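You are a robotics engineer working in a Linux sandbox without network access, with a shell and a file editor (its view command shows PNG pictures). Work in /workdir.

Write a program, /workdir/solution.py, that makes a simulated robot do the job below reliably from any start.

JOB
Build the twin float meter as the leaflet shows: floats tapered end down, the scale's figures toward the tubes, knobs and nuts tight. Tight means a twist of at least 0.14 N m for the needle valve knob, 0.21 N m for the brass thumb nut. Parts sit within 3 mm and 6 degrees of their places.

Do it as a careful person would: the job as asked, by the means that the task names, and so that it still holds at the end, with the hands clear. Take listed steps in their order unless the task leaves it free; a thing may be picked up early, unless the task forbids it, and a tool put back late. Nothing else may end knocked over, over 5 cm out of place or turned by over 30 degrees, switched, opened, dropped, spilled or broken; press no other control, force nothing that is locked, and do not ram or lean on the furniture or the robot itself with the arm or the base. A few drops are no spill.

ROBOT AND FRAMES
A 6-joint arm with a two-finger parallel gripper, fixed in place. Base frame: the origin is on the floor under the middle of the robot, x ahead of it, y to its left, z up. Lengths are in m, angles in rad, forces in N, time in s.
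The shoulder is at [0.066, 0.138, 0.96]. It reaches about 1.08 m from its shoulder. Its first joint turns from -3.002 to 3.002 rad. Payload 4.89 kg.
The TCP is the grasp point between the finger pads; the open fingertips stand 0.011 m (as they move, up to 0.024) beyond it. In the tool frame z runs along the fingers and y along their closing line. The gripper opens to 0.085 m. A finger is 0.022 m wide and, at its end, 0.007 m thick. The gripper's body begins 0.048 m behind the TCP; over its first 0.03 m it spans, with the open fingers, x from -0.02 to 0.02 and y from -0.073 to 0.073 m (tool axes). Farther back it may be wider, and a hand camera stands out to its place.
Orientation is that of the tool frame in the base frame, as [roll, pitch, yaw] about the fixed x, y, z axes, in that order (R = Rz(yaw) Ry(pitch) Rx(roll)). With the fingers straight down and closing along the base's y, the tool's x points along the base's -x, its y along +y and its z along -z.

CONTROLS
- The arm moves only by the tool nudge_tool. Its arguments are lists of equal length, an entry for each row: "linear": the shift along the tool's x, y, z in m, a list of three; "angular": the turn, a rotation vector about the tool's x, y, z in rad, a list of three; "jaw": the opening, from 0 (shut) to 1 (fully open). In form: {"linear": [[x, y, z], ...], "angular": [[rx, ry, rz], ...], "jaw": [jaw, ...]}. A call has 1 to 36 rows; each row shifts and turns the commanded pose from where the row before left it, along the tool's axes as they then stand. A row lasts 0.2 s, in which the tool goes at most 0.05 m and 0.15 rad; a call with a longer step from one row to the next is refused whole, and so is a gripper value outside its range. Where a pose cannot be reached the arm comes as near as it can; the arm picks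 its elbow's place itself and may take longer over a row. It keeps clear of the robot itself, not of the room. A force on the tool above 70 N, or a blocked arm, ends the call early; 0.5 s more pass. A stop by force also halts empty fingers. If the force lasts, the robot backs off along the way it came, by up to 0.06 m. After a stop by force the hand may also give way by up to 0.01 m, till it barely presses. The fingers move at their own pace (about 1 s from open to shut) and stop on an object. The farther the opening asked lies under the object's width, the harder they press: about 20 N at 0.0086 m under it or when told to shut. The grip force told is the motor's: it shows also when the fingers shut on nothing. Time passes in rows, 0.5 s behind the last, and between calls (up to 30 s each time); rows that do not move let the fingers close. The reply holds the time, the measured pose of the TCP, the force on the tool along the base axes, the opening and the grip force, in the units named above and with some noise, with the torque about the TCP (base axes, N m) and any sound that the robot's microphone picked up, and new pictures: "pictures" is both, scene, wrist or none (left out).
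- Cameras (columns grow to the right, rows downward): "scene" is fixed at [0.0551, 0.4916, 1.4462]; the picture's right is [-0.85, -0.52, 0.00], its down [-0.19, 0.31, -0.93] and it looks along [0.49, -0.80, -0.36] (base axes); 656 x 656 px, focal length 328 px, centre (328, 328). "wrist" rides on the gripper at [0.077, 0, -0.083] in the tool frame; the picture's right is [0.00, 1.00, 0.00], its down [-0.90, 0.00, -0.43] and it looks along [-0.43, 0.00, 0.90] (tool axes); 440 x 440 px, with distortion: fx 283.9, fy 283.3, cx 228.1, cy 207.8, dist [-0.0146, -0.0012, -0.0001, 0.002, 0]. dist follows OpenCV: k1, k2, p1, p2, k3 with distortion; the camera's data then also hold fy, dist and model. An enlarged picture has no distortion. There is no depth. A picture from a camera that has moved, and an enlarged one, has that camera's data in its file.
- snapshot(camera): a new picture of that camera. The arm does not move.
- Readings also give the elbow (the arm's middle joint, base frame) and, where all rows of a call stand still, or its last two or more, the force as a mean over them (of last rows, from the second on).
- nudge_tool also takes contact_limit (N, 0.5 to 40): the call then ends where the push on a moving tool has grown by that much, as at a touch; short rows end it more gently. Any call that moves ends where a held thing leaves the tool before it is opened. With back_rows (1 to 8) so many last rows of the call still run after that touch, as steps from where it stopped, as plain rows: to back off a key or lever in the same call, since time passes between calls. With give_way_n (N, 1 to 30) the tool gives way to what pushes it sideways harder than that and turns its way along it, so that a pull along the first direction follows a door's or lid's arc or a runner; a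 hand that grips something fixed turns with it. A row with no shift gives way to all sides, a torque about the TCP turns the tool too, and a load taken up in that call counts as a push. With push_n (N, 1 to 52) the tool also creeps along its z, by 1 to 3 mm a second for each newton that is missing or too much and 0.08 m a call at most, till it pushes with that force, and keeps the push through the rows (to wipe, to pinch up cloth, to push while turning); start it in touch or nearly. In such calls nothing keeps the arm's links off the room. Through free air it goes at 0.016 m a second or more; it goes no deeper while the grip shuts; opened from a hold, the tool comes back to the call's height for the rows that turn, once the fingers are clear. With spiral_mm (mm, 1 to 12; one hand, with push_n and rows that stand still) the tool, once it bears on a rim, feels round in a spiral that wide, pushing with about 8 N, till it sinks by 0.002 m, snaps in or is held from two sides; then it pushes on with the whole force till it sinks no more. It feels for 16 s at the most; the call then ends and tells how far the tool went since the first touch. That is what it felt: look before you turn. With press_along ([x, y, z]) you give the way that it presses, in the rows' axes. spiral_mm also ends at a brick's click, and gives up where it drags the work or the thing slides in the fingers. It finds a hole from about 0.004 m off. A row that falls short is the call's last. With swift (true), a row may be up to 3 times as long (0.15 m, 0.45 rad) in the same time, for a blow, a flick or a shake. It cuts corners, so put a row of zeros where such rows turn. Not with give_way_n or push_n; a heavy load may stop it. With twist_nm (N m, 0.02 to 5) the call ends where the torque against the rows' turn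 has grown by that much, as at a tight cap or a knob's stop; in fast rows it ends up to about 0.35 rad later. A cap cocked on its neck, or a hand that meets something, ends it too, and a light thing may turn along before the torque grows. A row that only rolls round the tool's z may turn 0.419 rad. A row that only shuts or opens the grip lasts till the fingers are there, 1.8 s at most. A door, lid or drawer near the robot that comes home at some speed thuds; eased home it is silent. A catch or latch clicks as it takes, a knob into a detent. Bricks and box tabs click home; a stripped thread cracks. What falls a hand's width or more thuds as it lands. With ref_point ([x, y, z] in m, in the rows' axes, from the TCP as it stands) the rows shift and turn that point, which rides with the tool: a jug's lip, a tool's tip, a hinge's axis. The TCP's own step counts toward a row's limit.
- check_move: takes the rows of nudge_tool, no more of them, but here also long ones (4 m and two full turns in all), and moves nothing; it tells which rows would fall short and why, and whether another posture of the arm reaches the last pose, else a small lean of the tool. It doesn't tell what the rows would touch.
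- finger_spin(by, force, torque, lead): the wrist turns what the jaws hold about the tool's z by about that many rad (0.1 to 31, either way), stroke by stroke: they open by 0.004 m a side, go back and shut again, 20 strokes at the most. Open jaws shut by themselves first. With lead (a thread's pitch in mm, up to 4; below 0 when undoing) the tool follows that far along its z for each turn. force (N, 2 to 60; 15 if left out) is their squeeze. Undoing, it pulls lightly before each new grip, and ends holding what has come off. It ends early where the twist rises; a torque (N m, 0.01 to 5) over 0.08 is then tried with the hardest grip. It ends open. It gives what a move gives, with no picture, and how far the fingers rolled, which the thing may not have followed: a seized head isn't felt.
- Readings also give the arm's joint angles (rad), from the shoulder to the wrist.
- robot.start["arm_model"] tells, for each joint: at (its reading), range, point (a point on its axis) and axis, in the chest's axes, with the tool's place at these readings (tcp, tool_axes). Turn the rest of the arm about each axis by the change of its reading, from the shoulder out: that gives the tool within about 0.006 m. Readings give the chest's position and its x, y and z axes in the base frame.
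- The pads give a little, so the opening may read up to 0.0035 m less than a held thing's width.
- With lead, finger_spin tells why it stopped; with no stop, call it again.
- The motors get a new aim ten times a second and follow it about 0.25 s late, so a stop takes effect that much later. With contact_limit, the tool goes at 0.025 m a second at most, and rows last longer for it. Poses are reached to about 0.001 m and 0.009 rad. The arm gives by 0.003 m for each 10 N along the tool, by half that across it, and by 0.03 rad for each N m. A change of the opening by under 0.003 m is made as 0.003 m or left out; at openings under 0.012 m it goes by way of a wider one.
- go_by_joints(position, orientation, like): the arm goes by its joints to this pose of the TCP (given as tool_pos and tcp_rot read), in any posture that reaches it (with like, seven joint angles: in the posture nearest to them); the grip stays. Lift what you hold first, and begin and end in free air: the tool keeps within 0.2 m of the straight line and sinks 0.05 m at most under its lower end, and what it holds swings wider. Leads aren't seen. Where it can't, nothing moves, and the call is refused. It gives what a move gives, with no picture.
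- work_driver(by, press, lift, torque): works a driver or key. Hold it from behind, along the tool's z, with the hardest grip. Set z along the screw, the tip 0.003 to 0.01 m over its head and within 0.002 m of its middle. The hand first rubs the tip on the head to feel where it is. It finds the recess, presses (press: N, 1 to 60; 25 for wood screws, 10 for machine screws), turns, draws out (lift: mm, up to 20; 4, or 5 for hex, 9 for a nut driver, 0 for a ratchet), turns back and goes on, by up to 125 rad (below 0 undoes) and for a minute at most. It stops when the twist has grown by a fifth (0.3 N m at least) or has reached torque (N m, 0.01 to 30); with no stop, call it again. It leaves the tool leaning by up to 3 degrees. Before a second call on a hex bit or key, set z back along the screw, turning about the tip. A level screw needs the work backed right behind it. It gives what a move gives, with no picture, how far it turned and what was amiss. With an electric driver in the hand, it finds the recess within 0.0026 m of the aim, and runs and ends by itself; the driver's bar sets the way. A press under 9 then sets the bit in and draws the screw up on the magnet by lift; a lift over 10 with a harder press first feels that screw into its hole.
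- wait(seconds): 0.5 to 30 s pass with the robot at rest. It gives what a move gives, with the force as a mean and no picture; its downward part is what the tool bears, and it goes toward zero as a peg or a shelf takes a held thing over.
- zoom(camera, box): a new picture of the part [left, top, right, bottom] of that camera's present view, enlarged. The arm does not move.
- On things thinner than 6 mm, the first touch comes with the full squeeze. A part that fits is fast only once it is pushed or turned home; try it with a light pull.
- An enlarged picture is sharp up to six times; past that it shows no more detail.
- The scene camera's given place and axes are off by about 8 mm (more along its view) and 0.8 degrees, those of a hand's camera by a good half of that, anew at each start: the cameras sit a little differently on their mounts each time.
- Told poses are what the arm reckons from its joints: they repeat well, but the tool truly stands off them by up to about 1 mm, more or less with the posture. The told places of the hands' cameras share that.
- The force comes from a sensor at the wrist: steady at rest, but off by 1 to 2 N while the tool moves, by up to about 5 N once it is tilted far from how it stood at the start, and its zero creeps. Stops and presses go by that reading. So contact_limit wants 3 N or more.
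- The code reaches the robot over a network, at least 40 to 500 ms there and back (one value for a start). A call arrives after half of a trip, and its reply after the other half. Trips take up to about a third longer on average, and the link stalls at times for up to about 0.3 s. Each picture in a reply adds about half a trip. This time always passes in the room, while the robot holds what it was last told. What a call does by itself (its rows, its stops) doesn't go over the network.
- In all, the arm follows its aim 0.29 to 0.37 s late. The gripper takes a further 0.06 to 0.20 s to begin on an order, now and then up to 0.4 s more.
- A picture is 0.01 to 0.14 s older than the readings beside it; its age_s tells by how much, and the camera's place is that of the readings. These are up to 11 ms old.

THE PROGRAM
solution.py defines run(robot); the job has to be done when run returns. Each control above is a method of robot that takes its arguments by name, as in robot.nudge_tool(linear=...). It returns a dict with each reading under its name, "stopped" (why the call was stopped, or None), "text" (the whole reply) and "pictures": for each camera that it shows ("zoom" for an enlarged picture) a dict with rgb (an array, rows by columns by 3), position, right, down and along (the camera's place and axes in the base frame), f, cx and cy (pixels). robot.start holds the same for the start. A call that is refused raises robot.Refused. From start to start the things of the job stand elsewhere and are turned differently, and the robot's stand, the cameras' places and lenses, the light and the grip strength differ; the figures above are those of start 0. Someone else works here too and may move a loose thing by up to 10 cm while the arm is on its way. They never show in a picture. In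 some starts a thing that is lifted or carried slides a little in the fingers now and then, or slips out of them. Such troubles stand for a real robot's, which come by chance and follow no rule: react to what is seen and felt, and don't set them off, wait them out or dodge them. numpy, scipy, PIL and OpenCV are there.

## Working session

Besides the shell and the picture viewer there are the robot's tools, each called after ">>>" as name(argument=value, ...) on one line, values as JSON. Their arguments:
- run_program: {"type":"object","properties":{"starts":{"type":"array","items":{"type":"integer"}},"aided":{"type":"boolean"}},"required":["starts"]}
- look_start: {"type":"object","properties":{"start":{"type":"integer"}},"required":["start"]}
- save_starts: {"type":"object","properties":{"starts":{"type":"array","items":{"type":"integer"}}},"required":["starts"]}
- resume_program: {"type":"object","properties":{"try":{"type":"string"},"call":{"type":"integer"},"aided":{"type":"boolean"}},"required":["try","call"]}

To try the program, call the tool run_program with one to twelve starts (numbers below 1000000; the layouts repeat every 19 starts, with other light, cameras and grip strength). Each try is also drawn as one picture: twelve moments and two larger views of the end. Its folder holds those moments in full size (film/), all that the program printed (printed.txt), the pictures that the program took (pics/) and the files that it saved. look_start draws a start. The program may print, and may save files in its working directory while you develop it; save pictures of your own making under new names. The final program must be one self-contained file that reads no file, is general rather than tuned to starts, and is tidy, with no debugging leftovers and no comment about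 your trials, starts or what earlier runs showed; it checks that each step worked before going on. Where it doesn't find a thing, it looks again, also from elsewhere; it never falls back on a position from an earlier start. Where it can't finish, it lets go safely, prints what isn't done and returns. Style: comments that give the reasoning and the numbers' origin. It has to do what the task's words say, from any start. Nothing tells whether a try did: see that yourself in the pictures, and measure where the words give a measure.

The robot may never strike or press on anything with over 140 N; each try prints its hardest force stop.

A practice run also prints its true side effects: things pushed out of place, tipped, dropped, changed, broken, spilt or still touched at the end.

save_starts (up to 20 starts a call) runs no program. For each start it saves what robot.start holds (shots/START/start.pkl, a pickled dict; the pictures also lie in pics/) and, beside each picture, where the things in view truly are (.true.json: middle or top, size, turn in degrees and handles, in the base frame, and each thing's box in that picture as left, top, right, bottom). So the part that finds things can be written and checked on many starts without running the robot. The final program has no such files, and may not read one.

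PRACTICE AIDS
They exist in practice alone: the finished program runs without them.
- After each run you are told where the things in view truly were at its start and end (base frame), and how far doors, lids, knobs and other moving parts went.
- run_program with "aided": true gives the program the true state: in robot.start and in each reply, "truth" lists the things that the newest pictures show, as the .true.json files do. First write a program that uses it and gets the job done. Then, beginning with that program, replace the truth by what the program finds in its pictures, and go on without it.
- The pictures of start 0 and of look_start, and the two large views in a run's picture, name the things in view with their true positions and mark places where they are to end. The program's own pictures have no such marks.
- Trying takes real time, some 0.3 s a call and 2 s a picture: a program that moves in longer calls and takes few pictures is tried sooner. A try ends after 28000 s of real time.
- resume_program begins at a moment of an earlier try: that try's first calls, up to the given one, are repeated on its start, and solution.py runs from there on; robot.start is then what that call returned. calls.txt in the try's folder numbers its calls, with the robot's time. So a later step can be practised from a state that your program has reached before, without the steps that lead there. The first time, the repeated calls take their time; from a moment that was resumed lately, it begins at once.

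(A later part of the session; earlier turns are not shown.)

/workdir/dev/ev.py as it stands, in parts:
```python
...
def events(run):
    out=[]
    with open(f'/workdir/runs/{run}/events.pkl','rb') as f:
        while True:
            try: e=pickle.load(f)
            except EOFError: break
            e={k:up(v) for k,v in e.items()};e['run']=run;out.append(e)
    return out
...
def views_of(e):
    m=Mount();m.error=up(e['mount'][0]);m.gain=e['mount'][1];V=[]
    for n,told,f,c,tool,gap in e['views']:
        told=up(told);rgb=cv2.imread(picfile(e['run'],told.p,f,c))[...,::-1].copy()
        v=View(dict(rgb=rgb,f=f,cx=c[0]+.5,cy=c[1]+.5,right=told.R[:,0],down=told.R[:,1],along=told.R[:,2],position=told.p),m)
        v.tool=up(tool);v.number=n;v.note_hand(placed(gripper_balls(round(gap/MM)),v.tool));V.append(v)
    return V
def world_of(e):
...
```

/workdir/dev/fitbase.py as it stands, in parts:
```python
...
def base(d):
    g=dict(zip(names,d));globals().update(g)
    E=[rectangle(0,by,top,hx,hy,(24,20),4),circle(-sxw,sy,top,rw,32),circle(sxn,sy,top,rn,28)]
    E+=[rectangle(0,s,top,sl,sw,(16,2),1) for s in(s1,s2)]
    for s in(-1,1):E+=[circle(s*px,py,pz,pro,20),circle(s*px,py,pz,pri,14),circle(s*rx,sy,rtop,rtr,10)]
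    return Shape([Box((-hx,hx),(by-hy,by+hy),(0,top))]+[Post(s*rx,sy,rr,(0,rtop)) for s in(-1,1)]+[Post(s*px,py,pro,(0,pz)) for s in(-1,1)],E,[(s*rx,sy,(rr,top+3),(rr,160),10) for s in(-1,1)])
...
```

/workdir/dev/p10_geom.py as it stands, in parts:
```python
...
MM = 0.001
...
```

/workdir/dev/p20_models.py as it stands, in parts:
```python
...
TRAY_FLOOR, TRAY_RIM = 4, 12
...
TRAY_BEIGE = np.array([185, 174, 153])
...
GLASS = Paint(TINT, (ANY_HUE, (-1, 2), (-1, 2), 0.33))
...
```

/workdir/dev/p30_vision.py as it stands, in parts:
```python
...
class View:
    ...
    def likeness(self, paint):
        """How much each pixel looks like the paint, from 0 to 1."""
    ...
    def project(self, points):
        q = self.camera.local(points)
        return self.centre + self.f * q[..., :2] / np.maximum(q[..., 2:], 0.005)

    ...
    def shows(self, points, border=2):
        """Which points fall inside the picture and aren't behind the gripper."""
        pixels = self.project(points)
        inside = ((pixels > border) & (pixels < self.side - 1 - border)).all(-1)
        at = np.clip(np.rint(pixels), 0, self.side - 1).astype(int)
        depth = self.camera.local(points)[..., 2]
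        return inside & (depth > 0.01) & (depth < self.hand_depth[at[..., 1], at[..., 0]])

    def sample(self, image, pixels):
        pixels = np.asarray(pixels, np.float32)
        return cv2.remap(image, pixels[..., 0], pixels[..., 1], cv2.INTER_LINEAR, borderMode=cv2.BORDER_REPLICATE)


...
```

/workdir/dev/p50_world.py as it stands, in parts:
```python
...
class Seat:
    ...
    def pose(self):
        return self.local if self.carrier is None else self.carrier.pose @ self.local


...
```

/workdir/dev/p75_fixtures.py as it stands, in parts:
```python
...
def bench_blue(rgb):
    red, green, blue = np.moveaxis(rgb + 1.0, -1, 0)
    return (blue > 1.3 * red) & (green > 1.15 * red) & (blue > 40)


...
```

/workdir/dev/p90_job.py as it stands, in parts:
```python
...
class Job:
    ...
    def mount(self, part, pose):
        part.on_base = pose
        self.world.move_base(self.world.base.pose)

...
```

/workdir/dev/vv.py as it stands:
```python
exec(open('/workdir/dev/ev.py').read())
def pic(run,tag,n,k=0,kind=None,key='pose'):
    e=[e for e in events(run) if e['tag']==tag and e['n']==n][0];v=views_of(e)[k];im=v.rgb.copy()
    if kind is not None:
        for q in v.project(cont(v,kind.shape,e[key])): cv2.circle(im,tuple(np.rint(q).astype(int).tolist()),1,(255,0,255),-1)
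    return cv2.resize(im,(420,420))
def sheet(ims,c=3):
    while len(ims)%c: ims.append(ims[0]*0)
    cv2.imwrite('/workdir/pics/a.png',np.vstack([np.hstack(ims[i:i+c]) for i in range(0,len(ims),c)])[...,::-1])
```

```bash
cd /workdir; for d in runs/01[0-9]_*; do [ -f $d/log.txt ] && awk -v d=$d '/=====/{s=$4" "$5" "$6; n++} /STOPPED.*left the tool|slipped out/{l=l" | "s} END{print d, n" steps", l}' $d/log.txt; done; cat dev/p65_recognise.py
```

```text
runs/010_start13  steps 
runs/010_start16  steps 
runs/010_start18  steps 
runs/011_start13 13 steps 
runs/011_start16 1 steps 
runs/011_start18  steps 
runs/012_start16  steps 
runs/013_start0 15 steps 
runs/013_start10 12 steps 
runs/013_start13 15 steps 
runs/013_start3 15 steps  | wide float stop | wide float stop | scale plate  | scale plate 
runs/014_start0 14 steps  | head block  | head block 
runs/014_start10 15 steps  | brass thumb nut
runs/014_start2 15 steps 
runs/014_start3 11 steps  | wide float 
runs/014_start4 11 steps 
runs/014_start7 15 steps 
runs/015_start0  steps 
runs/016_start0  steps 
runs/017_start0 15 steps  | brass thumb nut
runs/017_start1 15 steps 
runs/017_start10  steps 
runs/017_start12  steps 
runs/017_start3 11 steps  | narrow sight tube | scale plate 
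runs/017_start4  steps 
runs/017_start5 11 steps  | narrow sight tube
runs/017_start6  steps 
runs/017_start8 1 steps 
runs/017_start9 15 steps 
runs/019_start0 15 steps  | needle valve knob | brass thumb nut
runs/019_start10 15 steps 
runs/019_start12 12 steps  | splash guard  | splash guard  | splash guard 
runs/019_start4 12 steps 
runs/019_start6 10 steps  | needle valve knob | narrow float stop
runs/019_start8 12 steps  | needle valve knob | wide tube bush | narrow tube bush


# --------------------------------------------------------- recognising parts

@functools.lru_cache(None)
def attitudes(kind):
    """The ways in which a part may stand, lean or lie, as rotations."""
    # Each entry has a turn about y, then a tilt about x (degrees), and how many headings are tried.
    if kind.turned:
        ways = [(0, 0, 1), (0, 22, 8), (0, 56, 12), (0, 90, 20), (0, 124, 12), (0, 158, 8), (0, 180, 1)]
    else:
        ways = [(0, tilt, 24) for tilt in (0, 90, -90, 180)]
        ways += [(spin, tilt, 16) for tilt in (-70, -45, -20, 20, 45, 70) for spin in range(0, 360, 45)] * kind.plate
        ways += [(spin, tilt, 16) for tilt in (0, 45, 90) for spin in (20, 45, 70, 90)] * kind.mirrored
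    return [turn(2 * np.pi * k / count * EZ) @ turn(np.radians(tilt) * EX) @ turn(np.radians(spin) * EY)
            for spin, tilt, count in ways for k in range(count) if 0 <= tilt <= 90 or not kind.mirrored]


def is_level(R):
    return abs(R[2, 2]) > np.cos(0.02)


def in_sight(place, eye, things):
    return not any(blocked(np.array([place + 6 * MM * EZ]), eye, solid, thing.pose)[0]
                   for thing in things for solid in thing.shape.opaque if solid.high[2] > 25 * MM)


class Evidence:
    """What some views show of the paints, but for what the things that are known account for."""

    def __init__(self, views, known):
        self.views, self.known, self.maps = views, known, {}

    def votes(self, view, paint):
        """For each pixel, from 1 (the paint) to -1 (another); 0 where it tells nothing."""
        if (view, paint) not in self.maps:
            open_to_view = np.ones(view.rgb.shape[:2], np.uint8)
            for thing in self.known:
                for coat in thing.coats:
                    points = thing.pose(coat.points)
                    if coat.paint in (None, paint) and view.camera.local(points)[:, 2].max() > 0.02:
                        cv2.fillConvexPoly(open_to_view, view.outline(points), 0, shift=4)
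            self.maps[view, paint] = (2 * view.likeness(paint) - 1) * cv2.erode(open_to_view, np.ones((5, 5)))
        return self.maps[view, paint]

    def spots(self, paint, plan, height, allowed, count=6):
        """The places where the views agree best on a patch of the paint, at about a height."""
        votes = np.array([plan.draw(view, self.votes(view, paint), height) for view in self.views])
        share = np.maximum(votes, 0).sum(0) / np.maximum(np.abs(votes).sum(0), 1.5) * allowed
        share = cv2.GaussianBlur(share, (0, 0), 3 * MM / plan.cell)
        places = []
        while len(places) < count and share.max() > 0.1:
            # A broad patch gives one place: its middle.
            _, patches = cv2.connectedComponents((share > 0.6 * share.max()).astype(np.uint8))
            patch = patches == patches.flat[share.argmax()]
            places.append(np.r_[plan.places[patch].mean(0), height])
            share[cv2.dilate(patch.astype(np.uint8), np.ones((round(16 * MM / plan.cell) | 1,) * 2)) > 0] = 0
        return places

    def near(self, place, count=4):
        """The views that show a place, one from each standpoint, those that show it best first."""
        def room(view):
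            return min(view.side / 2 - np.abs(view.project(place) - view.side / 2).max(), 0.04 * view.scale(place))
        views = sorted((v for v in self.views if v.shows(place, 6) and in_sight(place, v.camera.p, self.known)),
                       key=room, reverse=True)
        return [v for k, v in enumerate(views)
                if all(np.linalg.norm(v.told.p - w.told.p) > 0.01 for w in views[:k])][:count]


class Shadows:
    """Slides a part's outlines, as the views would cast them on the floor, over the paints there."""
    CELLS = 64

    def __init__(self, evidence, views, kind, place, floor):
        self.kind, self.views, self.place, self.floor = kind, views, place, floor
        self.plan = Plan(place, kind.shape.size * 1.1, kind.shape.size * 2.2 / self.CELLS)
        self.paints = list(dict.fromkeys(coat.paint for coat in kind.coats))
        self.spectra = np.fft.rfft2([[self.plan.draw(view, evidence.votes(view, paint), floor)
                                      for paint in self.paints] for view in views])

    def slide(self, R):
        """The votes that the part gathers in an attitude where it gathers most, and its pose there."""
        pose = Pose(self.place - R @ self.kind.shape.middle, R)
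        pose = pose.shifted((self.floor - pose(self.kind.hull)[:, 2].min()) * EZ)
        labels = np.zeros((len(self.views), self.CELLS, self.CELLS), np.uint8)
        for view, drawn in zip(self.views, labels):
            eye = view.camera.p
            for coat in self.kind.coats:
                if coat.shows(pose.local(eye)):
                    rays = pose(coat.points) - eye
                    cast = eye[:2] + rays[:, :2] * (self.floor - eye[2]) / np.minimum(rays[:, 2:], -0.02)
                    cells = np.rint(16 * (cast - self.plan.corner) / self.plan.cell).astype(np.int32)
                    cv2.fillConvexPoly(drawn, cv2.convexHull(cells), 1 + self.paints.index(coat.paint), shift=4)
        outlines = labels[:, None] == 1 + np.arange(len(self.paints))[:, None, None]
        votes = np.fft.irfft2((self.spectra * np.fft.rfft2(outlines).conj()).sum((0, 1)))
        reach = self.CELLS // 4
        votes = np.roll(votes, (reach, reach), (0, 1))[:2 * reach + 1, :2 * reach + 1]
        row, column = np.unravel_index(votes.argmax(), votes.shape)
        return votes.max(), pose.shifted(np.array([column - reach, row - reach, 0]) * self.plan.cell)

    def polish(self, votes, pose):
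        """Tries small turns of the part; one that stands level stays so."""
        for step in (0.16, 0.08, 0.04, 0.02):
            axes = [EZ] + [unit(np.cross(pose.axis, EZ)), pose.axis][:0 if is_level(pose.R) else 2 - self.kind.turned]
            for axis in axes:
                tries = [self.slide(turn(s * step * axis) @ pose.R) for s in (-1, 1)]
                votes, pose = max([(votes, pose)] + tries, key=lambda t: t[0])
        return pose


def rest(world, kind, pose):
    """The pose moved onto the floor that its lowest point is near to."""
    points = pose(kind.hull)
    lowest = points[points[:, 2] < points[:, 2].min() + 0.5 * MM].mean(0)
    return pose.shifted((world.floor(lowest + 3 * MM * EZ) - points[:, 2].min()) * EZ)


class Finding:
    """A part fitted to some views from a first pose, and how well they bear it out.

    `cover` is the share of its outline that has the right paint, `spill` the share of the rim
    round it that has its paint too, and `support` the share of its edges that are seen.
    """

    def __init__(self, evidence, views, kind, pose, stiffness, search):
        others = [(thing.shape, thing.pose) for thing in evidence.known
                  if np.linalg.norm(thing.middle - pose.p) < thing.shape.size / 2 + 0.12]
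        wide = max(kind.shape.size / 30 / MM, 2.5)
        fit = Fit(views, kind.shape, pose, (wide, 0.8 * wide, 0.6 * wide, 1.5, 1.5, 1, 1), stiffness, others, search)
        self.kind, self.pose, self.support, self.points = kind, fit.pose, fit.support, fit.points
        inside, outside = [[0]], [[-1]]
        for view, slack in zip(views, fit.slack):
            pose, labels = fit.pose.shifted(slack), np.zeros(view.rgb.shape[:2], np.uint8)
            for k, coat in enumerate(kind.coats):
                if coat.shows(pose.local(view.camera.p)):
                    cv2.fillConvexPoly(labels, view.outline(pose(coat.points)), k + 1, shift=4)
            scale = view.scale(pose(kind.shape.middle))
            rim = cv2.dilate(labels, np.ones((round(6 * MM * scale) | 1,) * 2)) > 0
            free, stride = np.isinf(view.hand_depth), max(round((scale * 0.7 * MM) ** 2), 1)
            inside += [evidence.votes(view, coat.paint)[(labels == k + 1) & free][::stride].repeat(coat.weight)
                       for k, coat in enumerate(kind.coats) if coat.paint is not PANE]
            outside.append(evidence.votes(view, kind.paint)[rim & (labels == 0) & free][::stride])
        self.cover, self.spill = (np.maximum(v, 0).sum() / max(np.abs(v).sum(), 0.5 * len(v))
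                                  for v in map(np.concatenate, (inside, outside)))
        discord = 0.1 * np.mean((fit.slack ** 2).sum(1)) / (2 * MM) ** 2
        # What shows less than a third of its edges proves little.
        whole = sum(len(kind.shape.contour(fit.pose.local(view.camera.p)).points) for view in views)
        self.quality = (self.cover - self.spill + self.support - discord) * min(3 * self.points / whole, 1)

    @property
    def middle(self):
        return self.pose(self.kind.shape.middle)


def resting(world, evidence, views, kind, pose, search):
    """The finding for a loose part: it stays on its floor, and level if it was."""
    tilting = 1e5 if is_level(pose.R) else 0
    finding = Finding(evidence, views, kind, pose, (0, 0, 1e3, tilting, tilting, 0), search)
    settled = rest(world, kind, finding.pose)
    if abs(settled.p[2] - finding.pose.p[2]) > 0.5 * MM:
        finding = Finding(evidence, views, kind, settled, (0, 0, 1e3, tilting, tilting, 0), 4)
    return finding


WELL_SEEN = 0.65  # a right pose shows 0.7 to 0.9 of an opaque part's edges, a wrong one about 0.3


def likeliest(findings):
    """Edges that are found count for a pose and those that are missing against it, however many it has."""
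    most = max(f.points for f in findings)
    return max(findings, key=lambda f: f.quality - f.support + (f.support - 0.3) * f.points / most + 0.04 * is_level(f.pose.R))


def shaken(world, evidence, views, finding):
    """Fits again from attitudes close by while many edges are missing: the fit may have caught on wrong ones."""
    kind = finding.kind
    for step in np.array([9, 14]) * MM / kind.shape.size:
        if finding.support > WELL_SEEN:
            break
        axes = [heading(k * np.pi / 3) for k in range(6)] + [s * EZ for s in (-1, -0.5, 0.5, 1) if not kind.turned]
        poses = [rest(world, kind, finding.pose.turned(step * axis, finding.middle)) for axis in axes]
        finding = likeliest([finding] + [resting(world, evidence, views, kind, pose, 4) for pose in poses])
    upright = EZ * np.sign(finding.pose.axis[2])
    if not is_level(finding.pose.R) and angle(finding.pose.axis, upright) < 0.2:
        pose = rest(world, kind, finding.pose.turned(swing(finding.pose.axis, upright), finding.middle))
        finding = likeliest([finding, resting(world, evidence, views, kind, pose, 4)])
    return finding


def red_corner(views, pose):
    """How well the views bear out the red corner that the scale has on its face, at a pose."""
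    corner = pose(segment((-36, -2, 99), (-18, -2, 99), 9).points)
    return sum((view.sample(view.likeness(RED), view.project(corner)[None]) - 0.3).mean()
               for view in views if pose.local(view.camera.p)[1] < -0.05 and view.shows(corner).all())


def recognise(world, evidence, kind, place, thorough=True):
    """The best finding for a part of a kind that may be near a place, or None without a view of it."""
    holders = [seat.pose for seat in world.holders
               if kind in seat.kinds and np.linalg.norm(seat.pose(kind.shape.middle) - place) < 15 * MM]
    if not evidence.near(place):
        return None
    for ways in (attitudes(kind)[::3], attitudes(kind))[:1 + thorough]:
        views = evidence.near(place)
        shadows = Shadows(evidence, views, kind, place, world.floor(place))
        tries = sorted((shadows.slide(R) for R in ways), key=lambda t: -t[0])
        votes, pose = tries[0]
        if votes > 0 and evidence.near(pose(kind.shape.middle)):
            place = pose(kind.shape.middle)
    # Either end up is always tried, and the best few of the other attitudes that differ from each other.
    level, tilted = [], []
    for votes, pose in tries:
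        picks, most = (level, 1 + thorough) if is_level(pose.R) else (tilted, 1 + 2 * thorough)
        if len(picks) < most and all(angle(pose.axis, other.axis) > 0.6 for other in picks):
            picks.append(shadows.polish(votes, pose))
    search = 2 + kind.shape.size / 15 / MM
    findings = [likeliest([resting(world, evidence, views, kind, pose, search) for pose in poses])
                for poses in (level + holders, tilted) if poses]
    if thorough and likeliest(findings).support < WELL_SEEN:
        findings = [shaken(world, evidence, views, finding) for finding in findings]
    best = likeliest(findings)
    if kind.plate:
        # The guard's faces are alike: it keeps the one that is to the front.
        best.pose = max(best.pose, best.pose @ level_pose((0, 0, 0), np.pi),
                        key=lambda pose: red_corner(views, pose) if kind is SCALE else pose.R[:, 1] @ world.base.pose.R[:, 1])
    return best
```

```bash
cd /workdir; cat dev/p30_vision.py; grep -v "  lower" runs/019_start6/log.txt | grep -E "guesses wide sight|guesses narrow sight|inspect.*sight|MISSING|WRONG" | cut -c1-330
```

```text
# ------------------------------------------------------------------ pictures

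FAINT = 0.006  # the faintest edge, in tone per pixel: about twice what grain gives


class View:
    """A picture without distortion, and where its camera stood.

    The camera's frame has x to the picture's right, y down and z along the view. The mount is
    shared by all views of one camera.
    """
    SECTORS = 8

    def __init__(self, picture, mount):
        self.rgb, self.mount = picture["rgb"], mount
        self.f, self.centre = picture["f"], np.array([picture["cx"], picture["cy"]]) - 0.5
        u, _, vt = np.linalg.svd(np.c_[picture["right"], picture["down"], picture["along"]])
        self.told = Pose(picture["position"], u @ vt)
        self.side = self.rgb.shape[0]
        # A root evens out the contrast between dark and bright parts of the picture.
        self.tone = cv2.GaussianBlur((self.rgb.astype(np.float32) / 255 + 0.03) ** 0.7, (0, 0), 0.8)
        self.hand_depth = np.full(self.rgb.shape[:2], np.inf, np.float32)
        self.hsv = None

    def likeness(self, paint):
        """How much each pixel looks like the paint, from 0 to 1."""
        if self.hsv is None:
            balanced = cv2.GaussianBlur(self.rgb * (self.mount.gain / 255).astype(np.float32), (0, 0), 1.2)
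            self.hsv = cv2.cvtColor(balanced, cv2.COLOR_RGB2HSV)
            self.hsv[..., 0] = (self.hsv[..., 0] + 60) % 360 - 60
        # The median drops the thin seams in which two other colours mix to this one.
        return cv2.medianBlur(paint.likeness(self.hsv), 5)

    def edge_maps(self):
        """For step edges and dark lines, and for each sector of their normal: where they are, 0 to 255."""
        dx, dy = (cv2.Sobel(self.tone, -1, *order, scale=1 / 8) for order in ((1, 0), (0, 1)))
        strength, grey = np.sqrt((dx ** 2 + dy ** 2).sum(2)) + 1e-6, self.tone.mean(2)
        crest = (strength / cv2.dilate(strength, np.ones((5, 5)))) ** 4 * np.minimum(strength / (4 * FAINT), 1)
        maps = np.zeros((2, self.SECTORS, *grey.shape), np.uint8)
        for k in range(self.SECTORS):
            x, y, _ = heading(np.pi * k / self.SECTORS).tolist()
            beside = [cv2.warpAffine(grey, np.array([[1, 0, s * x], [0, 1, s * y]]), grey.shape,
                                     borderMode=cv2.BORDER_REPLICATE) for s in (-2, 2)]
            step = crest * (((x * dx + y * dy) ** 2).sum(2) / strength ** 2) ** 4
            line = np.clip((np.minimum(*beside) - grey - FAINT) / (4 * FAINT), 0, 1)
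            for kind, found in ((STEP_EDGE, step), (DARK_LINE, line)):
                maps[kind, k] = 255 * cv2.GaussianBlur(cv2.dilate(found, np.ones((3, 3))), (0, 0), 1)
        return maps

    def outline(self, points):
        """The convex outline of points in the picture, in sixteenths of a pixel."""
        return cv2.convexHull(np.rint(16 * np.clip(self.project(points), -5e4, 5e4)).astype(np.int32))

    def note_hand(self, balls):
        """Marks how far off the hand is wherever it is in the picture."""
        depth, pixels = self.camera.local(balls[:, :3])[:, 2], self.project(balls[:, :3])
        radii = (1.7 * MM + 2.5 * balls[:, 3]) * self.f / np.maximum(depth, 0.01)
        inside = (depth > 0.03) & (np.abs(pixels - self.side / 2).max(1) < self.side / 2 + radii)
        for k in sorted(np.flatnonzero(inside), key=lambda k: -depth[k]):
            cv2.circle(self.hand_depth, np.rint(pixels[k]).astype(int).tolist(), int(radii[k]) + 1, float(depth[k]), -1)

    @property
    def camera(self):
        return self.told @ self.mount.error

    def project(self, points):
        q = self.camera.local(points)
        return self.centre + self.f * q[..., :2] / np.maximum(q[..., 2:], 0.005)

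    def scale(self, point):
        """Pixels per metre at a point."""
        return self.f / max(self.camera.local(point)[2], 0.005)

    def rays(self, pixels):
        flat = (np.asarray(pixels, float) - self.centre) / self.f
        return unit(np.concatenate([flat, np.ones_like(flat[..., :1])], -1)) @ self.camera.R.T

    def on_plane(self, pixels, height):
        eye, rays = self.camera.p, self.rays(pixels)
        return eye + rays * (height - eye[2]) / np.minimum(rays[..., 2:], -0.02)

    def shows(self, points, border=2):
        """Which points fall inside the picture and aren't behind the gripper."""
        pixels = self.project(points)
        inside = ((pixels > border) & (pixels < self.side - 1 - border)).all(-1)
        at = np.clip(np.rint(pixels), 0, self.side - 1).astype(int)
        depth = self.camera.local(points)[..., 2]
        return inside & (depth > 0.01) & (depth < self.hand_depth[at[..., 1], at[..., 0]])

    def sample(self, image, pixels):
        pixels = np.asarray(pixels, np.float32)
        return cv2.remap(image, pixels[..., 0], pixels[..., 1], cv2.INTER_LINEAR, borderMode=cv2.BORDER_REPLICATE)


class Mount:
    """What is learnt about a camera: how it sits against its told place, and its colour cast."""

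    def __init__(self):
        self.error, self.gain = Pose(), np.ones(3)


def seen_contour(view, shape, pose, others=()):
    """The shape's contour in the outer frame, less what the other (shape, pose) pairs hide."""
    eye = view.camera.p
    contour = shape.contour(pose.local(eye)).placed(pose)
    contour = contour[view.shows(contour.points)]
    for other, place in others:
        for solid in other.opaque:
            contour = contour[~blocked(contour.points, eye, solid, place, skin=-0.5 * MM)]
    return contour


class Match:
    """For each point of a contour, the picture's edge that lies across it within reach (m)."""

    def __init__(self, view, contour, reach):
        self.view, self.points = view, contour.points
        pixels = view.project(contour.points)
        along = unit(view.project(contour.points + 1e-4 * contour.tangents) - pixels)
        self.normals = np.c_[-along[:, 1], along[:, 0]]
        self.scale = view.scale(contour.points.mean(0))
        span = max(reach * self.scale, 2.0)
        steps = np.arange(-int(span) - 3, int(span) + 4)
        across = pixels[:, None] + steps[:, None] * self.normals[:, None]
        tone = sum(view.sample(view.tone, across + s * along[:, None]) for s in (-2, 0, 2)) / 3
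        step = np.linalg.norm(tone[:, 3:-1] - tone[:, 1:-3], axis=2) / 2
        grey = tone.mean(2)
        line = (np.minimum(grey[:, :-4], grey[:, 4:]) - grey[:, 2:-2]) / 1.5
        response = np.where((contour.kinds == DARK_LINE)[:, None], line, step)
        left, middle, right = response[:, :-2], response[:, 1:-1], response[:, 2:]
        offsets = steps[3:-3]
        peak = (middle >= left) & (middle > right) & (middle > FAINT)
        merit = peak * np.maximum(middle, 0) ** 0.5 * np.exp(-(offsets / span) ** 2)
        rows, best = np.arange(len(pixels)), merit.argmax(1)
        a, b, c = left[rows, best], middle[rows, best], right[rows, best]
        found = merit[rows, best] > 0
        self.offsets = found * (offsets[best] + np.clip(0.5 * (a - c) / np.minimum(a - 2 * b + c, -1e-9), -1, 1))
        self.strength = found * np.clip(b / (4 * FAINT), 0, 1)
        self.targets = pixels + self.offsets[:, None] * self.normals

    def weights(self, spread):
        """Weights that fade for edges farther off than the spread (m)."""
        return self.strength / (1 + (self.offsets / max(spread * self.scale, 0.6)) ** 2) ** 2

    def slopes(self, about):
        """How each offset (m) shrinks with a shift and a turn of the contour about a point."""
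        camera = self.view.camera
        q = camera.local(self.points)
        n = self.normals
        push = np.c_[n, -(n * q[:, :2]).sum(1) / q[:, 2]] @ camera.R.T * (self.view.f / self.scale / q[:, 2:])
        return np.c_[push, np.cross(self.points - about, push)]


class Fit:
    """Moves a pose till the shape's contour lies on the pictures' edges.

    `reaches` (mm) narrow from round to round; before them, each picture is searched as far as
    `search` (mm) for where the contour fits as a whole. `stiffness` ties the shifts and turns
    along `axes` to the first pose, each worth so many edge points (turns as if on a 10 mm
    arm). Told places are off by up to 1 mm with the posture, so each view keeps a small shift of
    its own, in `slack`. `support` is the share of the contour that lies on edges.
    """
    LEVER = np.array([1, 1, 1, 0.01, 0.01, 0.01]) ** 2
    SLACK_STIFFNESS = 3.0

    def __init__(self, views, shape, pose, reaches, stiffness=(0, 0, 0, 0, 0, 0), others=(), search=0, axes=np.eye(3)):
        self.views, self.shape, self.others, self.first = views, shape, others, pose
        self.pose, self.slack, self.support, self.points = pose, np.zeros((len(views), 3)), 0.0, 0
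        both = np.kron(np.eye(2), axes)
        self.ties = np.eye(6 + 3 * len(views)) * (self.SLACK_STIFFNESS if len(views) > 1 else 1e4)
        self.ties[:6, :6] = both * (stiffness * self.LEVER) @ both.T
        if search:
            self.slack += [self.search(view, search * MM) for view in views]
        for reach in reaches:
            self.step(reach * MM)

    def search(self, view, reach):
        contour, middle = seen_contour(view, self.shape, self.pose, self.others), self.pose(self.shape.middle)
        if len(contour.points) < 6:
            return np.zeros(3)
        span = int(min(reach * view.scale(middle), 80)) + 1
        pixels = view.project(contour.points)
        along = view.project(contour.points + 1e-4 * contour.tangents) - pixels
        sectors = np.rint(np.arctan2(along[:, 0], -along[:, 1]) / np.pi * view.SECTORS).astype(int) % view.SECTORS
        maps, total = np.pad(view.edge_maps, [(0, 0), (0, 0), (span, span), (span, span)]), 0.0
        for kind, sector, (column, row) in zip(contour.kinds, sectors, np.rint(pixels).astype(int)):
            total = total + maps[kind, sector, row:row + 2 * span + 1, column:column + 2 * span + 1].astype(np.float32)
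        # Of two places that fit alike, the nearer wins.
        away = np.indices(total.shape)[::-1] - span
        best = (total * (1 - 0.15 * (away ** 2).sum(0) / span ** 2)).argmax()
        return view.camera.R[:, :2] @ away.reshape(2, -1)[:, best] / view.scale(middle)

    def step(self, reach):
        middle, count = self.pose(self.shape.middle), len(self.views)
        gone = np.r_[middle - self.first(self.shape.middle), turn_vector(self.pose.R @ self.first.R.T), self.slack.ravel()]
        normal, pull = self.ties + 0.1 * np.diag(np.r_[self.LEVER, np.ones(3 * count)]), -self.ties @ gone
        supports = [[0.0]]
        for k, view in enumerate(self.views):
            contour = seen_contour(view, self.shape, self.pose.shifted(self.slack[k]), self.others)
            if len(contour.points) >= 6:
                match = Match(view, contour, reach)
                weights, slopes = match.weights(reach / 2), match.slopes(middle + self.slack[k])
                slopes = np.c_[slopes, np.kron(np.eye(count)[k], slopes[:, :3])]
                normal += slopes.T @ (slopes * weights[:, None])
                pull += slopes.T @ (weights * match.offsets / match.scale)
                supports.append(match.weights(0.35 * MM))
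        step = np.linalg.solve(normal, pull)
        self.pose, self.slack = self.pose.turned(step[3:6], middle).shifted(step[:3]), self.slack + step[6:].reshape(-1, 3)
        supports = np.concatenate(supports)
        self.support, self.points = float(supports.mean()), len(supports)


class Plan:
    """A square grid over a level plane, on which pictures are redrawn as if seen from above."""

    def __init__(self, middle, half, cell):
        self.cell, self.corner = cell, np.asarray(middle[:2]) - half
        count = round(2 * half / cell)
        self.places = self.corner + cell * np.dstack(np.meshgrid(np.arange(count), np.arange(count)))

    def at(self, height):
        return np.dstack([self.places, np.full(self.places.shape[:2], height)])

    def draw(self, view, image, height, unseen=0.0):
        points = self.at(height)
        drawn = view.sample(image.astype(np.float32), view.project(points))
        drawn[~view.shows(points)] = unseen
        return drawn

    def find(self, drawn, pattern, yaws):
        """Where a pattern fits best, as (likeness, x, y, yaw); it lists rectangles (x0, x1, y0, y1, value)."""
        best = (-np.inf,)
        half = int(np.hypot(*np.abs([r[:4] for r in pattern]).reshape(-1, 2, 2).max((0, 2))) * MM / self.cell) + 1
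        around = np.dstack(np.meshgrid(*[np.arange(-half, half + 1)] * 2)) * self.cell / MM
        for yaw in yaws:
            x, y = np.moveaxis(around @ turn(yaw * EZ)[:2, :2], -1, 0)
            kernel = np.zeros(x.shape, np.float32)
            for x0, x1, y0, y1, value in pattern:
                kernel[(x > x0) & (x < x1) & (y > y0) & (y < y1)] = value
            # The light and the dark part of the pattern count the same.
            kernel /= np.where(kernel > 0, kernel[kernel > 0].sum(), -kernel[kernel < 0].sum())
            _, likeness, _, (column, row) = cv2.minMaxLoc(cv2.filter2D(drawn, -1, kernel, borderType=cv2.BORDER_CONSTANT))
            best = max(best, (likeness, *self.places[row, column], yaw))
        return best
   229  114 guesses wide sight tube 50 [(np.float64(0.52), [-0.244, 0.057, 0.054])]
   242  118 inspect 2 ['wide sight tube q0.22 c0.88 s0.73 e0.07 n467 at [-266.0, 80.0, 55.0] tilt 7', 'narrow sight tube q0.69 c0.74 s0.49 e0.44 n445 at [-244.0, 57.0, 54.0] tilt 0']
   248  120 inspect 3 ['wide sight tube q0.16 c0.95 s0.81 e0.03 n552 at [-235.0, 110.0, 14.0] tilt 91', 'narrow sight tube q0.73 c0.81 s0.54 e0.46 n667 at [-244.0, 57.0, 54.0] tilt 0']
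   248  120 guesses wide sight tube 10 [(np.float64(0.52), [-0.244, 0.057, 0.054])]
   297  136 MISSING wide sight tube
   297  136 MISSING narrow float
   297  136 MISSING head block
   448  218 guesses wide sight tube 50 [(np.float64(0.66), [0.208, 0.107, 0.054])]
   463  222 inspect 2 ['wide sight tube q0.28 c0.92 s0.65 e0.02 n446 at [149.0, 108.0, 52.0] tilt 11', 'narrow sight tube q0.22 c0.85 s0.65 e0.02 n450 at [153.0, 105.0, 55.0] tilt 13']
   463  222 guesses wide sight tube 10 []
   694  357 guesses wide sight tube 50 []
   694  357 guesses wide sight tube 10 []
   775  431 guesses wide sight tube 50 []
   775  431 guesses wide sight tube 10 []
```

```bash
cd /workdir; grep mount runs/019_start6/log.txt | head -1; cat > /tmp/a.py <<'E'
exec(open('/workdir/dev/vv.py').read())
run='019_start6'
E=events(run)
e=[e for e in E if e['tag']=='inspect' and e['n']==120][0]
V=views_of(e)
s=[e for e in E if e['tag']=='survey'][0];w=world_of(s)
S=views_of(s);P=w.base.pose((-0.18,0.072,0.054))
near=[v for v in S if v.shows(P,6)][:3]
ims=[]
for v in V+near: ims.append(cv2.resize(v.rgb,(300,300)))
for v in V+near: ims.append(cv2.resize(np.dstack([(v.likeness(GLASS)*255).astype(np.uint8)]*3),(300,300)))
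sheet(ims,len(ims)//2)
for v in V: print(v.hsv[::80,::80].round(2)[...,:2].reshape(-1,2).tolist()[:16])
E
OMP_NUM_THREADS=1 python3 /tmp/a.py; cat dev/p75_fixtures.py
```

```text
    21   12 mount [1.0, 1.5, -10.7] [ 0.09 -0.16 -0.01] [1. 1. 1.]
[[202.0800018310547, 0.27000001072883606], [42.130001068115234, 0.20999999344348907], [40.599998474121094, 0.20999999344348907], [41.58000183105469, 0.2199999988079071], [41.91999816894531, 0.20999999344348907], [42.380001068115234, 0.1899999976158142], [39.119998931884766, 0.23999999463558197], [43.04999923706055, 0.2199999988079071], [41.25, 0.1899999976158142], [40.36000061035156, 0.2199999988079071], [41.470001220703125, 0.20999999344348907], [41.099998474121094, 0.20000000298023224], [188.88999938964844, 0.14000000059604645], [41.779998779296875, 0.23000000417232513], [41.63999938964844, 0.20000000298023224], [41.689998626708984, 0.25]]
[[41.25, 0.20999999344348907], [40.31999969482422, 0.20000000298023224], [41.7599983215332, 0.20000000298023224], [41.310001373291016, 0.20999999344348907], [41.58000183105469, 0.2199999988079071], [32.869998931884766, 0.3400000035762787], [40.97999954223633, 0.1899999976158142], [41.66999816894531, 0.20000000298023224], [41.400001525878906, 0.1899999976158142], [42.0, 0.20999999344348907], [42.08000183105469, 0.2199999988079071], [41.599998474121094, 0.2199999988079071], [39.9900016784668, 0.1899999976158142], [39.689998626708984, 0.1899999976158142], [41.439998626708984, 0.2199999988079071], [39.310001373291016, 0.25]]
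[[41.439998626708984, 0.20000000298023224], [41.33000183105469, 0.20000000298023224], [40.25, 0.20000000298023224], [41.380001068115234, 0.1899999976158142], [40.540000915527344, 0.18000000715255737], [40.959999084472656, 0.1899999976158142], [42.2400016784668, 0.23000000417232513], [39.97999954223633, 0.1899999976158142], [41.2599983215332, 0.20000000298023224], [41.9900016784668, 0.20000000298023224], [40.540000915527344, 0.18000000715255737], [40.09000015258789, 0.1899999976158142], [36.380001068115234, 0.3400000035762787], [40.84000015258789, 0.23999999463558197], [41.560001373291016, 0.2199999988079071], [49.11000061035156, 0.20999999344348907]]


# ------------------------------------------------------ the bench's fixtures

def bench_blue(rgb):
    red, green, blue = np.moveaxis(rgb + 1.0, -1, 0)
    return (blue > 1.3 * red) & (green > 1.15 * red) & (blue > 40)


def lightness(view, dark):
    """From 0 for pixels that are coloured or darker than a share of white, to 1 for white ones."""
    least = view.rgb.min(2)
    return np.clip((least / np.percentile(least, 95) - dark) / (0.85 - dark), 0, 1)


def bench_outline(views):
    """The corners of the blue bench top, as far as the views show it."""
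    plan = Plan((0, 0), 1.3, 5 * MM)
    blue = np.max([plan.draw(view, bench_blue(view.rgb), BENCH_HEIGHT) for view in views], 0) > 0.5
    count, labels, stats, _ = cv2.connectedComponentsWithStats(blue.astype(np.uint8))
    if count < 2:
        raise Trouble("the bench isn't in the pictures")
    return cv2.convexHull(plan.places[labels == 1 + stats[1:, cv2.CC_STAT_AREA].argmax()].astype(np.float32))


def find_bench(picture):
    """The bench's frame from the scene camera: in its middle, with y away from the robot."""
    middle, (wide, deep), degrees = cv2.minAreaRect(bench_outline([View(picture, Mount())]))
    back = np.radians(degrees + 90 * (wide > deep))
    back += np.pi * (heading(back)[:2] @ middle < 0)
    return level_pose((*middle, BENCH_HEIGHT), back - np.pi / 2)


# Seen from above: the base is a light block with two dark slots on a dark plate, a tray a light
# square on the dark bench, and the leaflet's foot a light bar with the bench before it.
BASE_PATTERN = [(-80, 80, -68, 58, -1), (-66, 66, -60, 44, 1)] + [
    (-40, 40, y - 2.5, y + 2.5, -3) for y in (FRONT_SLOT, BACK_SLOT)]
TRAY_PATTERN = [(-145, 145, -150, 150, -1), (-125, 125, -130, 130, 1), (-105, 105, -110, 110, 0)]
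LEAFLET_PATTERN = [(-235, 235, -20, 25, -1), (-210, 210, 0, 25, 1)]
LEVEL = (0, 0, 1e3, 1e5, 1e5, 0)  # the stiffness for a thing that stands on a known floor


def match_pattern(view, light, pattern, height, near, reach, turn_reach):
    """The pose within reach (m, rad) of another at which a pattern fits a picture best."""
    size = np.abs([r[:4] for r in pattern]).max() * MM
    plan = Plan(near.p, reach + 1.2 * size, (reach + size) / 100)
    yaws = near.yaw + np.arange(-turn_reach, turn_reach + 0.01, plan.cell / size)
    _, x, y, yaw = plan.find(plan.draw(view, light, BENCH_HEIGHT + height * MM, 0.3), pattern, yaws)
    return level_pose((x, y, BENCH_HEIGHT), yaw)


def spot_base(view, near, reach, turn_reach, others=()):
    """The base's fit to one picture. Its height is left free, as the camera may be off its told place."""
    pose = match_pattern(view, lightness(view, 0), BASE_PATTERN, BLOCK_TOP, near, reach, turn_reach)
    rough = Fit([view], BASE, pose, (5, 4, 4, 3, 3, 2), (0, 0, 0.2, 100, 100, 0), others)
    return Fit([view], BASE, rough.pose, (2, 2, 1.5, 1.5, 1, 1, 1), others=others)


def calibrate(mount, fits):
    """Finds the camera's error on its mount that makes all fits of the base agree; gives the base's pose."""
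    seen = []
    for fit in fits:
        points = seen_contour(fit.views[0], BASE, fit.pose).points
        seen.append((fit.views[0], fit.pose.local(points), fit.views[0].project(points)))

    def misses(x):
        mount.error = Pose(x[:3], turn(x[3:6]))
        base = level_pose((x[6], x[7], BENCH_HEIGHT), x[8])
        return np.concatenate([(view.project(base(points)) - pixels).ravel() for view, points, pixels in seen])

    best = least_squares(misses, np.r_[np.zeros(6), fits[0].pose.p[:2], fits[0].pose.yaw], x_scale=0.01).x
    misses(best)
    return level_pose((best[6], best[7], BENCH_HEIGHT), best[8])


def spot_leaflet(view, base):
    return match_pattern(view, lightness(view, 0.5), LEAFLET_PATTERN, 0, base @ Pose((0, 0.15, 0)), 0.15, 0.3)


def spot_trays(overview, views, base):
    """The trays to both sides of the base; their holders tell which is which."""
    fits = []
    for side in (-1, 1):
        pose = match_pattern(overview, lightness(overview, 0.3), TRAY_PATTERN, TRAY_RIM,
                             base @ Pose((side * 0.27, -0.05, 0)), 0.1, 0.6)
        near = [view for view in views if view.shows(pose(box_corners(TUBE_TRAY))).any()]
        fits.append([Fit(near, shape, pose, (8, 6, 4, 3, 2, 1.5, 1.5), LEVEL) for shape in (TUBE_TRAY, FRAME_TRAY)])
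    (left_tube, left_frame), (right_tube, right_frame) = fits
    return max((left_tube, right_frame), (right_tube, left_frame), key=lambda pair: pair[0].support + pair[1].support)


def tray_colour(view, trays):
    """The median colour of the trays' floors: parts cover only a small share of them."""
    floor = np.array(list(itertools.product(range(-110, 111, 10), range(-110, 111, 10), [TRAY_FLOOR]))) * MM
    return np.median(view.sample(view.rgb, np.array([view.project(tray.pose(floor)) for tray in trays])), (0, 1))
```

View /workdir/pics/a.png

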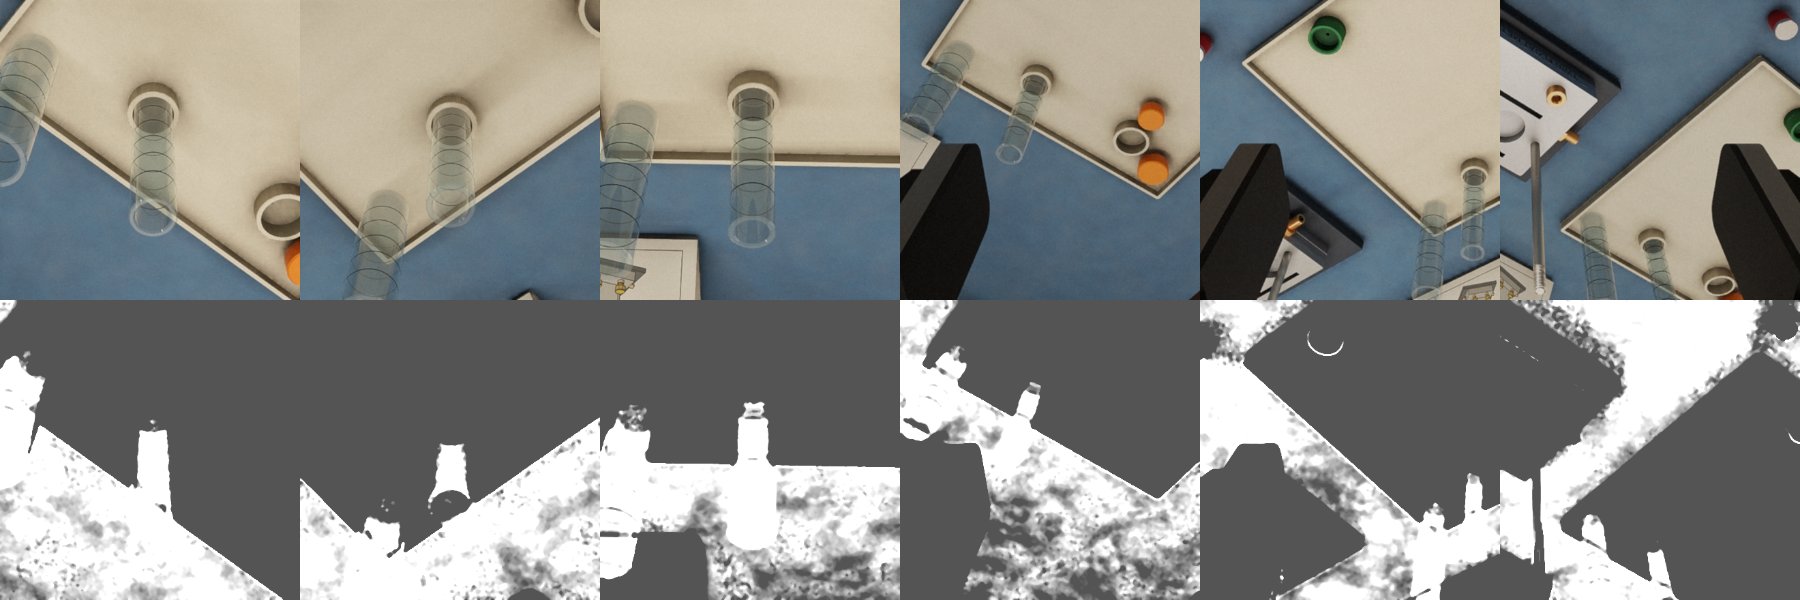

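```bash
cd /workdir; ls shots | tr '\n' ' '; cat > /tmp/a.py <<'E'
exec(open('/workdir/dev/vv.py').read())
import os
for d in sorted(glob.glob('/workdir/runs/01[3-9]_*')):
    run=os.path.basename(d)
    try:
        s=[e for e in events(run) if e['tag']=='survey'][0];V=views_of(s)
    except Exception as ex: continue
    px=np.concatenate([v.rgb[::4,::4][bench_blue(v.rgb[::4,::4])] for v in V]).astype(np.float32)
    g=V[0].mount.gain
    hsv=cv2.cvtColor((px*g/255).astype(np.float32)[None],cv2.COLOR_RGB2HSV)[0]
    print(run,'gain',g.round(2),'bench raw',np.median(px,0),'bal',(np.median(px,0)*g).round(),'h',np.percentile(hsv[:,0],[5,50,95]).round(),'s',np.percentile(hsv[:,1],[5,50,95]).round(2),len(px))
E
OMP_NUM_THREADS=1 python3 /tmp/a.py
```

```text
0 1 10 11 12 13 14 15 16 17 18 2 3 4 5 6 7 8 9 013_start0 gain [0.88 0.89 0.85] bench raw [ 83. 107. 137.] bal [ 73.  95. 116.] h [206. 209. 213.] s [0.33 0.38 0.42] 138044
013_start10 gain [0.84 0.82 0.83] bench raw [ 90. 120. 146.] bal [ 75.  99. 122.] h [208. 210. 214.] s [0.33 0.37 0.42] 141405
013_start13 gain [0.87 0.89 0.93] bench raw [ 86. 110. 130.] bal [ 75.  98. 121.] h [206. 210. 214.] s [0.34 0.38 0.43] 137737
013_start3 gain [0.94 0.94 0.93] bench raw [ 76. 100. 123.] bal [ 71.  94. 115.] h [205. 209. 214.] s [0.33 0.37 0.42] 130888
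014_start0 gain [0.87 0.87 0.84] bench raw [ 82. 107. 137.] bal [ 72.  94. 115.] h [207. 210. 214.] s [0.33 0.37 0.42] 138046
014_start10 gain [0.87 0.86 0.82] bench raw [ 90. 120. 146.] bal [ 78. 103. 120.] h [202. 204. 209.] s [0.3  0.34 0.39] 141391
014_start2 gain [0.82 0.85 0.84] bench raw [ 93. 116. 138.] bal [ 76.  98. 115.] h [202. 205. 211.] s [0.29 0.33 0.4 ] 133018
014_start3 gain [0.9  0.89 0.88] bench raw [ 76. 100. 122.] bal [ 68.  89. 108.] h [205. 209. 214.] s [0.33 0.37 0.42] 130994
014_start4 gain [0.96 0.99 1.03] bench raw [ 82. 105. 124.] bal [ 79. 104. 127.] h [207. 210. 213.] s [0.34 0.38 0.41] 133869
014_start7 gain [0.96 0.96 0.96] bench raw [ 72.  95. 116.] bal [ 69.  91. 111.] h [206. 208. 211.] s [0.32 0.36 0.41] 131562
017_start0 gain [0.87 0.88 0.84] bench raw [ 83. 107. 137.] bal [ 72.  94. 115.] h [206. 209. 213.] s [0.33 0.37 0.42] 137852
017_start1 gain [0.94 0.94 0.93] bench raw [ 83. 107. 133.] bal [ 78. 101. 124.] h [208. 209. 212.] s [0.33 0.37 0.41] 136490
017_start10 gain [0.87 0.86 0.82] bench raw [ 90. 120. 146.] bal [ 78. 103. 120.] h [202. 204. 209.] s [0.3  0.34 0.39] 141257
017_start12 gain [0.83 0.83 0.85] bench raw [ 85. 112. 133.] bal [ 71.  93. 114.] h [207. 209. 211.] s [0.33 0.37 0.41] 140075
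017_start3 gain [0.9  0.89 0.89] bench raw [ 76. 100. 122.] bal [ 69.  89. 108.] h [206. 209. 214.] s [0.32 0.37 0.41] 130911
017_start4 gain [0.96 0.99 1.03] bench raw [ 82. 104. 124.] bal [ 79. 103. 127.] h [207. 210. 212.] s [0.34 0.38 0.41] 133795
017_start5 gain [0.99 0.99 0.99] bench raw [ 71.  93. 113.] bal [ 71.  92. 112.] h [207. 209. 211.] s [0.33 0.37 0.41] 142655
017_start6 gain [0.86 0.86 0.84] bench raw [ 91. 114. 131.] bal [ 78.  98. 110.] h [199. 203. 207.] s [0.25 0.29 0.34] 140843
017_start8 gain [0.85 0.82 0.79] bench raw [ 82. 111. 142.] bal [ 70.  91. 113.] h [207. 210. 212.] s [0.34 0.38 0.42] 142425
017_start9 gain [0.93 0.92 0.96] bench raw [ 76. 104. 123.] bal [ 71.  96. 118.] h [206. 208. 210.] s [0.35 0.39 0.43] 134783
019_start0 gain [0.87 0.88 0.84] bench raw [ 82. 107. 137.] bal [ 72.  94. 115.] h [206. 209. 213.] s [0.33 0.37 0.42] 138196
019_start10 gain [0.87 0.86 0.82] bench raw [ 90. 120. 146.] bal [ 78. 103. 120.] h [202. 204. 209.] s [0.3  0.34 0.39] 141357
019_start12 gain [0.83 0.83 0.85] bench raw [ 85. 112. 132.] bal [ 71.  93. 113.] h [207. 209. 211.] s [0.33 0.37 0.41] 140467
019_start4 gain [0.96 0.98 1.02] bench raw [ 83. 105. 125.] bal [ 80. 103. 128.] h [207. 210. 213.] s [0.34 0.38 0.41] 133716
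019_start6 gain [0.86 0.86 0.84] bench raw [ 91. 115. 132.] bal [ 78.  99. 111.] h [199. 203. 207.] s [0.25 0.29 0.34] 141042
019_start8 gain [0.85 0.82 0.8 ] bench raw [ 80. 109. 139.] bal [ 68.  90. 111.] h [207. 209. 212.] s [0.34 0.38 0.43] 146286
```

>>> save_starts(starts=[500,501,502,503,504,505,506,507,508,509,510,511,512,513,514,515,516,517,518,519])

```text
shots/500: start.pkl, pics/000_scene.true.json, pics/000_wrist.true.json
shots/501: start.pkl, pics/000_scene.true.json, pics/000_wrist.true.json
shots/502: start.pkl, pics/000_scene.true.json, pics/000_wrist.true.json
shots/503: start.pkl, pics/000_scene.true.json, pics/000_wrist.true.json
shots/504: start.pkl, pics/000_scene.true.json, pics/000_wrist.true.json
shots/505: start.pkl, pics/000_scene.true.json, pics/000_wrist.true.json
shots/506: start.pkl, pics/000_scene.true.json, pics/000_wrist.true.json
shots/507: start.pkl, pics/000_scene.true.json, pics/000_wrist.true.json
shots/508: start.pkl, pics/000_scene.true.json, pics/000_wrist.true.json
shots/509: start.pkl, pics/000_scene.true.json, pics/000_wrist.true.json
shots/510: start.pkl, pics/000_scene.true.json, pics/000_wrist.true.json
shots/511: start.pkl, pics/000_scene.true.json, pics/000_wrist.true.json
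shots/512: start.pkl, pics/000_scene.true.json, pics/000_wrist.true.json
shots/513: start.pkl, pics/000_scene.true.json, pics/000_wrist.true.json
shots/514: start.pkl, pics/000_scene.true.json, pics/000_wrist.true.json
shots/515: start.pkl, pics/000_scene.true.json, pics/000_wrist.true.json
shots/516: start.pkl, pics/000_scene.true.json, pics/000_wrist.true.json
shots/517: start.pkl, pics/000_scene.true.json, pics/000_wrist.true.json
shots/518: start.pkl, pics/000_scene.true.json, pics/000_wrist.true.json
shots/519: start.pkl, pics/000_scene.true.json, pics/000_wrist.true.json
```

```bash
cd /workdir; cat > /tmp/a.py <<'E'
exec(open('/workdir/dev/vv.py').read())
import os
def hsv(c): return cv2.cvtColor((np.array(c)/255).astype(np.float32)[None,None],cv2.COLOR_RGB2HSV)[0,0].round(3)
for run in '013_start13 014_start2 017_start3 014_start7 017_start1 017_start5 017_start9 019_start0 019_start10 019_start12 019_start4 019_start6 019_start8'.split():
    s=[e for e in events(run) if e['tag']=='survey'][0];V=views_of(s);w=world_of(s)
    px=np.concatenate([v.rgb[::4,::4][bench_blue(v.rgb[::4,::4])] for v in V]).astype(np.float32)
    b=np.median(px,0)
    trays=[t for t in w.things if t.name=='tray']
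    floor = np.array(list(itertools.product(range(-110, 111, 10), range(-110, 111, 10), [TRAY_FLOOR]))) * MM
    P=np.concatenate([t.pose(floor) for t in trays])
    tp=np.concatenate([v.sample(v.rgb,v.project(P[v.shows(P)])[None])[0] for v in V if v.shows(P).any()])
    t=np.median(tp,0);g=np.array([72,94,115])/b
    print(run,'overview tray',(TRAY_BEIGE/V[0].mount.gain).round(),'survey tray',t,'bench',b,'tray by bench',hsv(t*g),'bench by survey tray',hsv(b*TRAY_BEIGE/t))
E
OMP_NUM_THREADS=1 python3 /tmp/a.py
```

```text
013_start13 overview tray [213. 196. 164.] survey tray [201. 188. 164.] bench [ 86. 110. 130.] tray by bench [40.283  0.138  0.66 ] bench by survey tray [207.734   0.347   0.476]
014_start2 overview tray [225. 205. 183.] survey tray [210. 191. 169.] bench [ 93. 116. 138.] tray by bench [38.467  0.134  0.638] bench by survey tray [206.87    0.344   0.49 ]
017_start3 overview tray [205. 196. 172.] survey tray [191. 179. 157.] bench [ 76. 100. 122.] tray by bench [36.901  0.182  0.71 ] bench by survey tray [208.735   0.381   0.466]
014_start7 overview tray [192. 181. 160.] survey tray [187. 173. 150.] bench [ 72.  95. 116.] tray by bench [35.211  0.205  0.733] bench by survey tray [209.014   0.398   0.464]
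017_start1 overview tray [197. 185. 164.] survey tray [205.  192.  169.5] bench [ 83. 107. 133.] tray by bench [42.428  0.176  0.697] bench by survey tray [210.676   0.376   0.471]
017_start5 overview tray [186. 176. 154.] survey tray [175. 163. 141.] bench [ 71.  93. 113.] tray by bench [37.546  0.191  0.696] bench by survey tray [209.446   0.388   0.481]
017_start9 overview tray [198. 189. 160.] survey tray [195. 186. 157.] bench [ 76. 104. 123.] tray by bench [33.72   0.205  0.724] bench by survey tray [208.36    0.398   0.47 ]
019_start0 overview tray [212. 198. 182.] survey tray [195. 181. 167.] bench [ 82. 107. 137.] tray by bench [36.396  0.181  0.671] bench by survey tray [208.482   0.38    0.492]
019_start10 overview tray [213. 203. 186.] survey tray [207. 197. 180.] bench [ 90. 120. 146.] tray by bench [31.577  0.144  0.649] bench by survey tray [204.885   0.352   0.487]
019_start12 overview tray [222. 209. 179.] survey tray [210. 198. 169.] bench [ 85. 112. 132.] tray by bench [37.087  0.172  0.698] bench by survey tray [208.343   0.373   0.469]
019_start4 overview tray [193. 177. 150.] survey tray [205. 189. 161.] bench [ 83. 105. 125.] tray by bench [42.57   0.167  0.697] bench by survey tray [210.245   0.369   0.466]
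019_start6 overview tray [215. 203. 182.] survey tray [199. 187. 164.] bench [ 91. 115. 132.] tray by bench [41.066  0.093  0.617] bench by survey tray [205.123   0.313   0.483]
019_start8 overview tray [217. 211. 192.] survey tray [200. 195. 177.] bench [ 80. 109. 139.] tray by bench [38.842  0.186  0.706] bench by survey tray [209.759   0.384   0.471]
```

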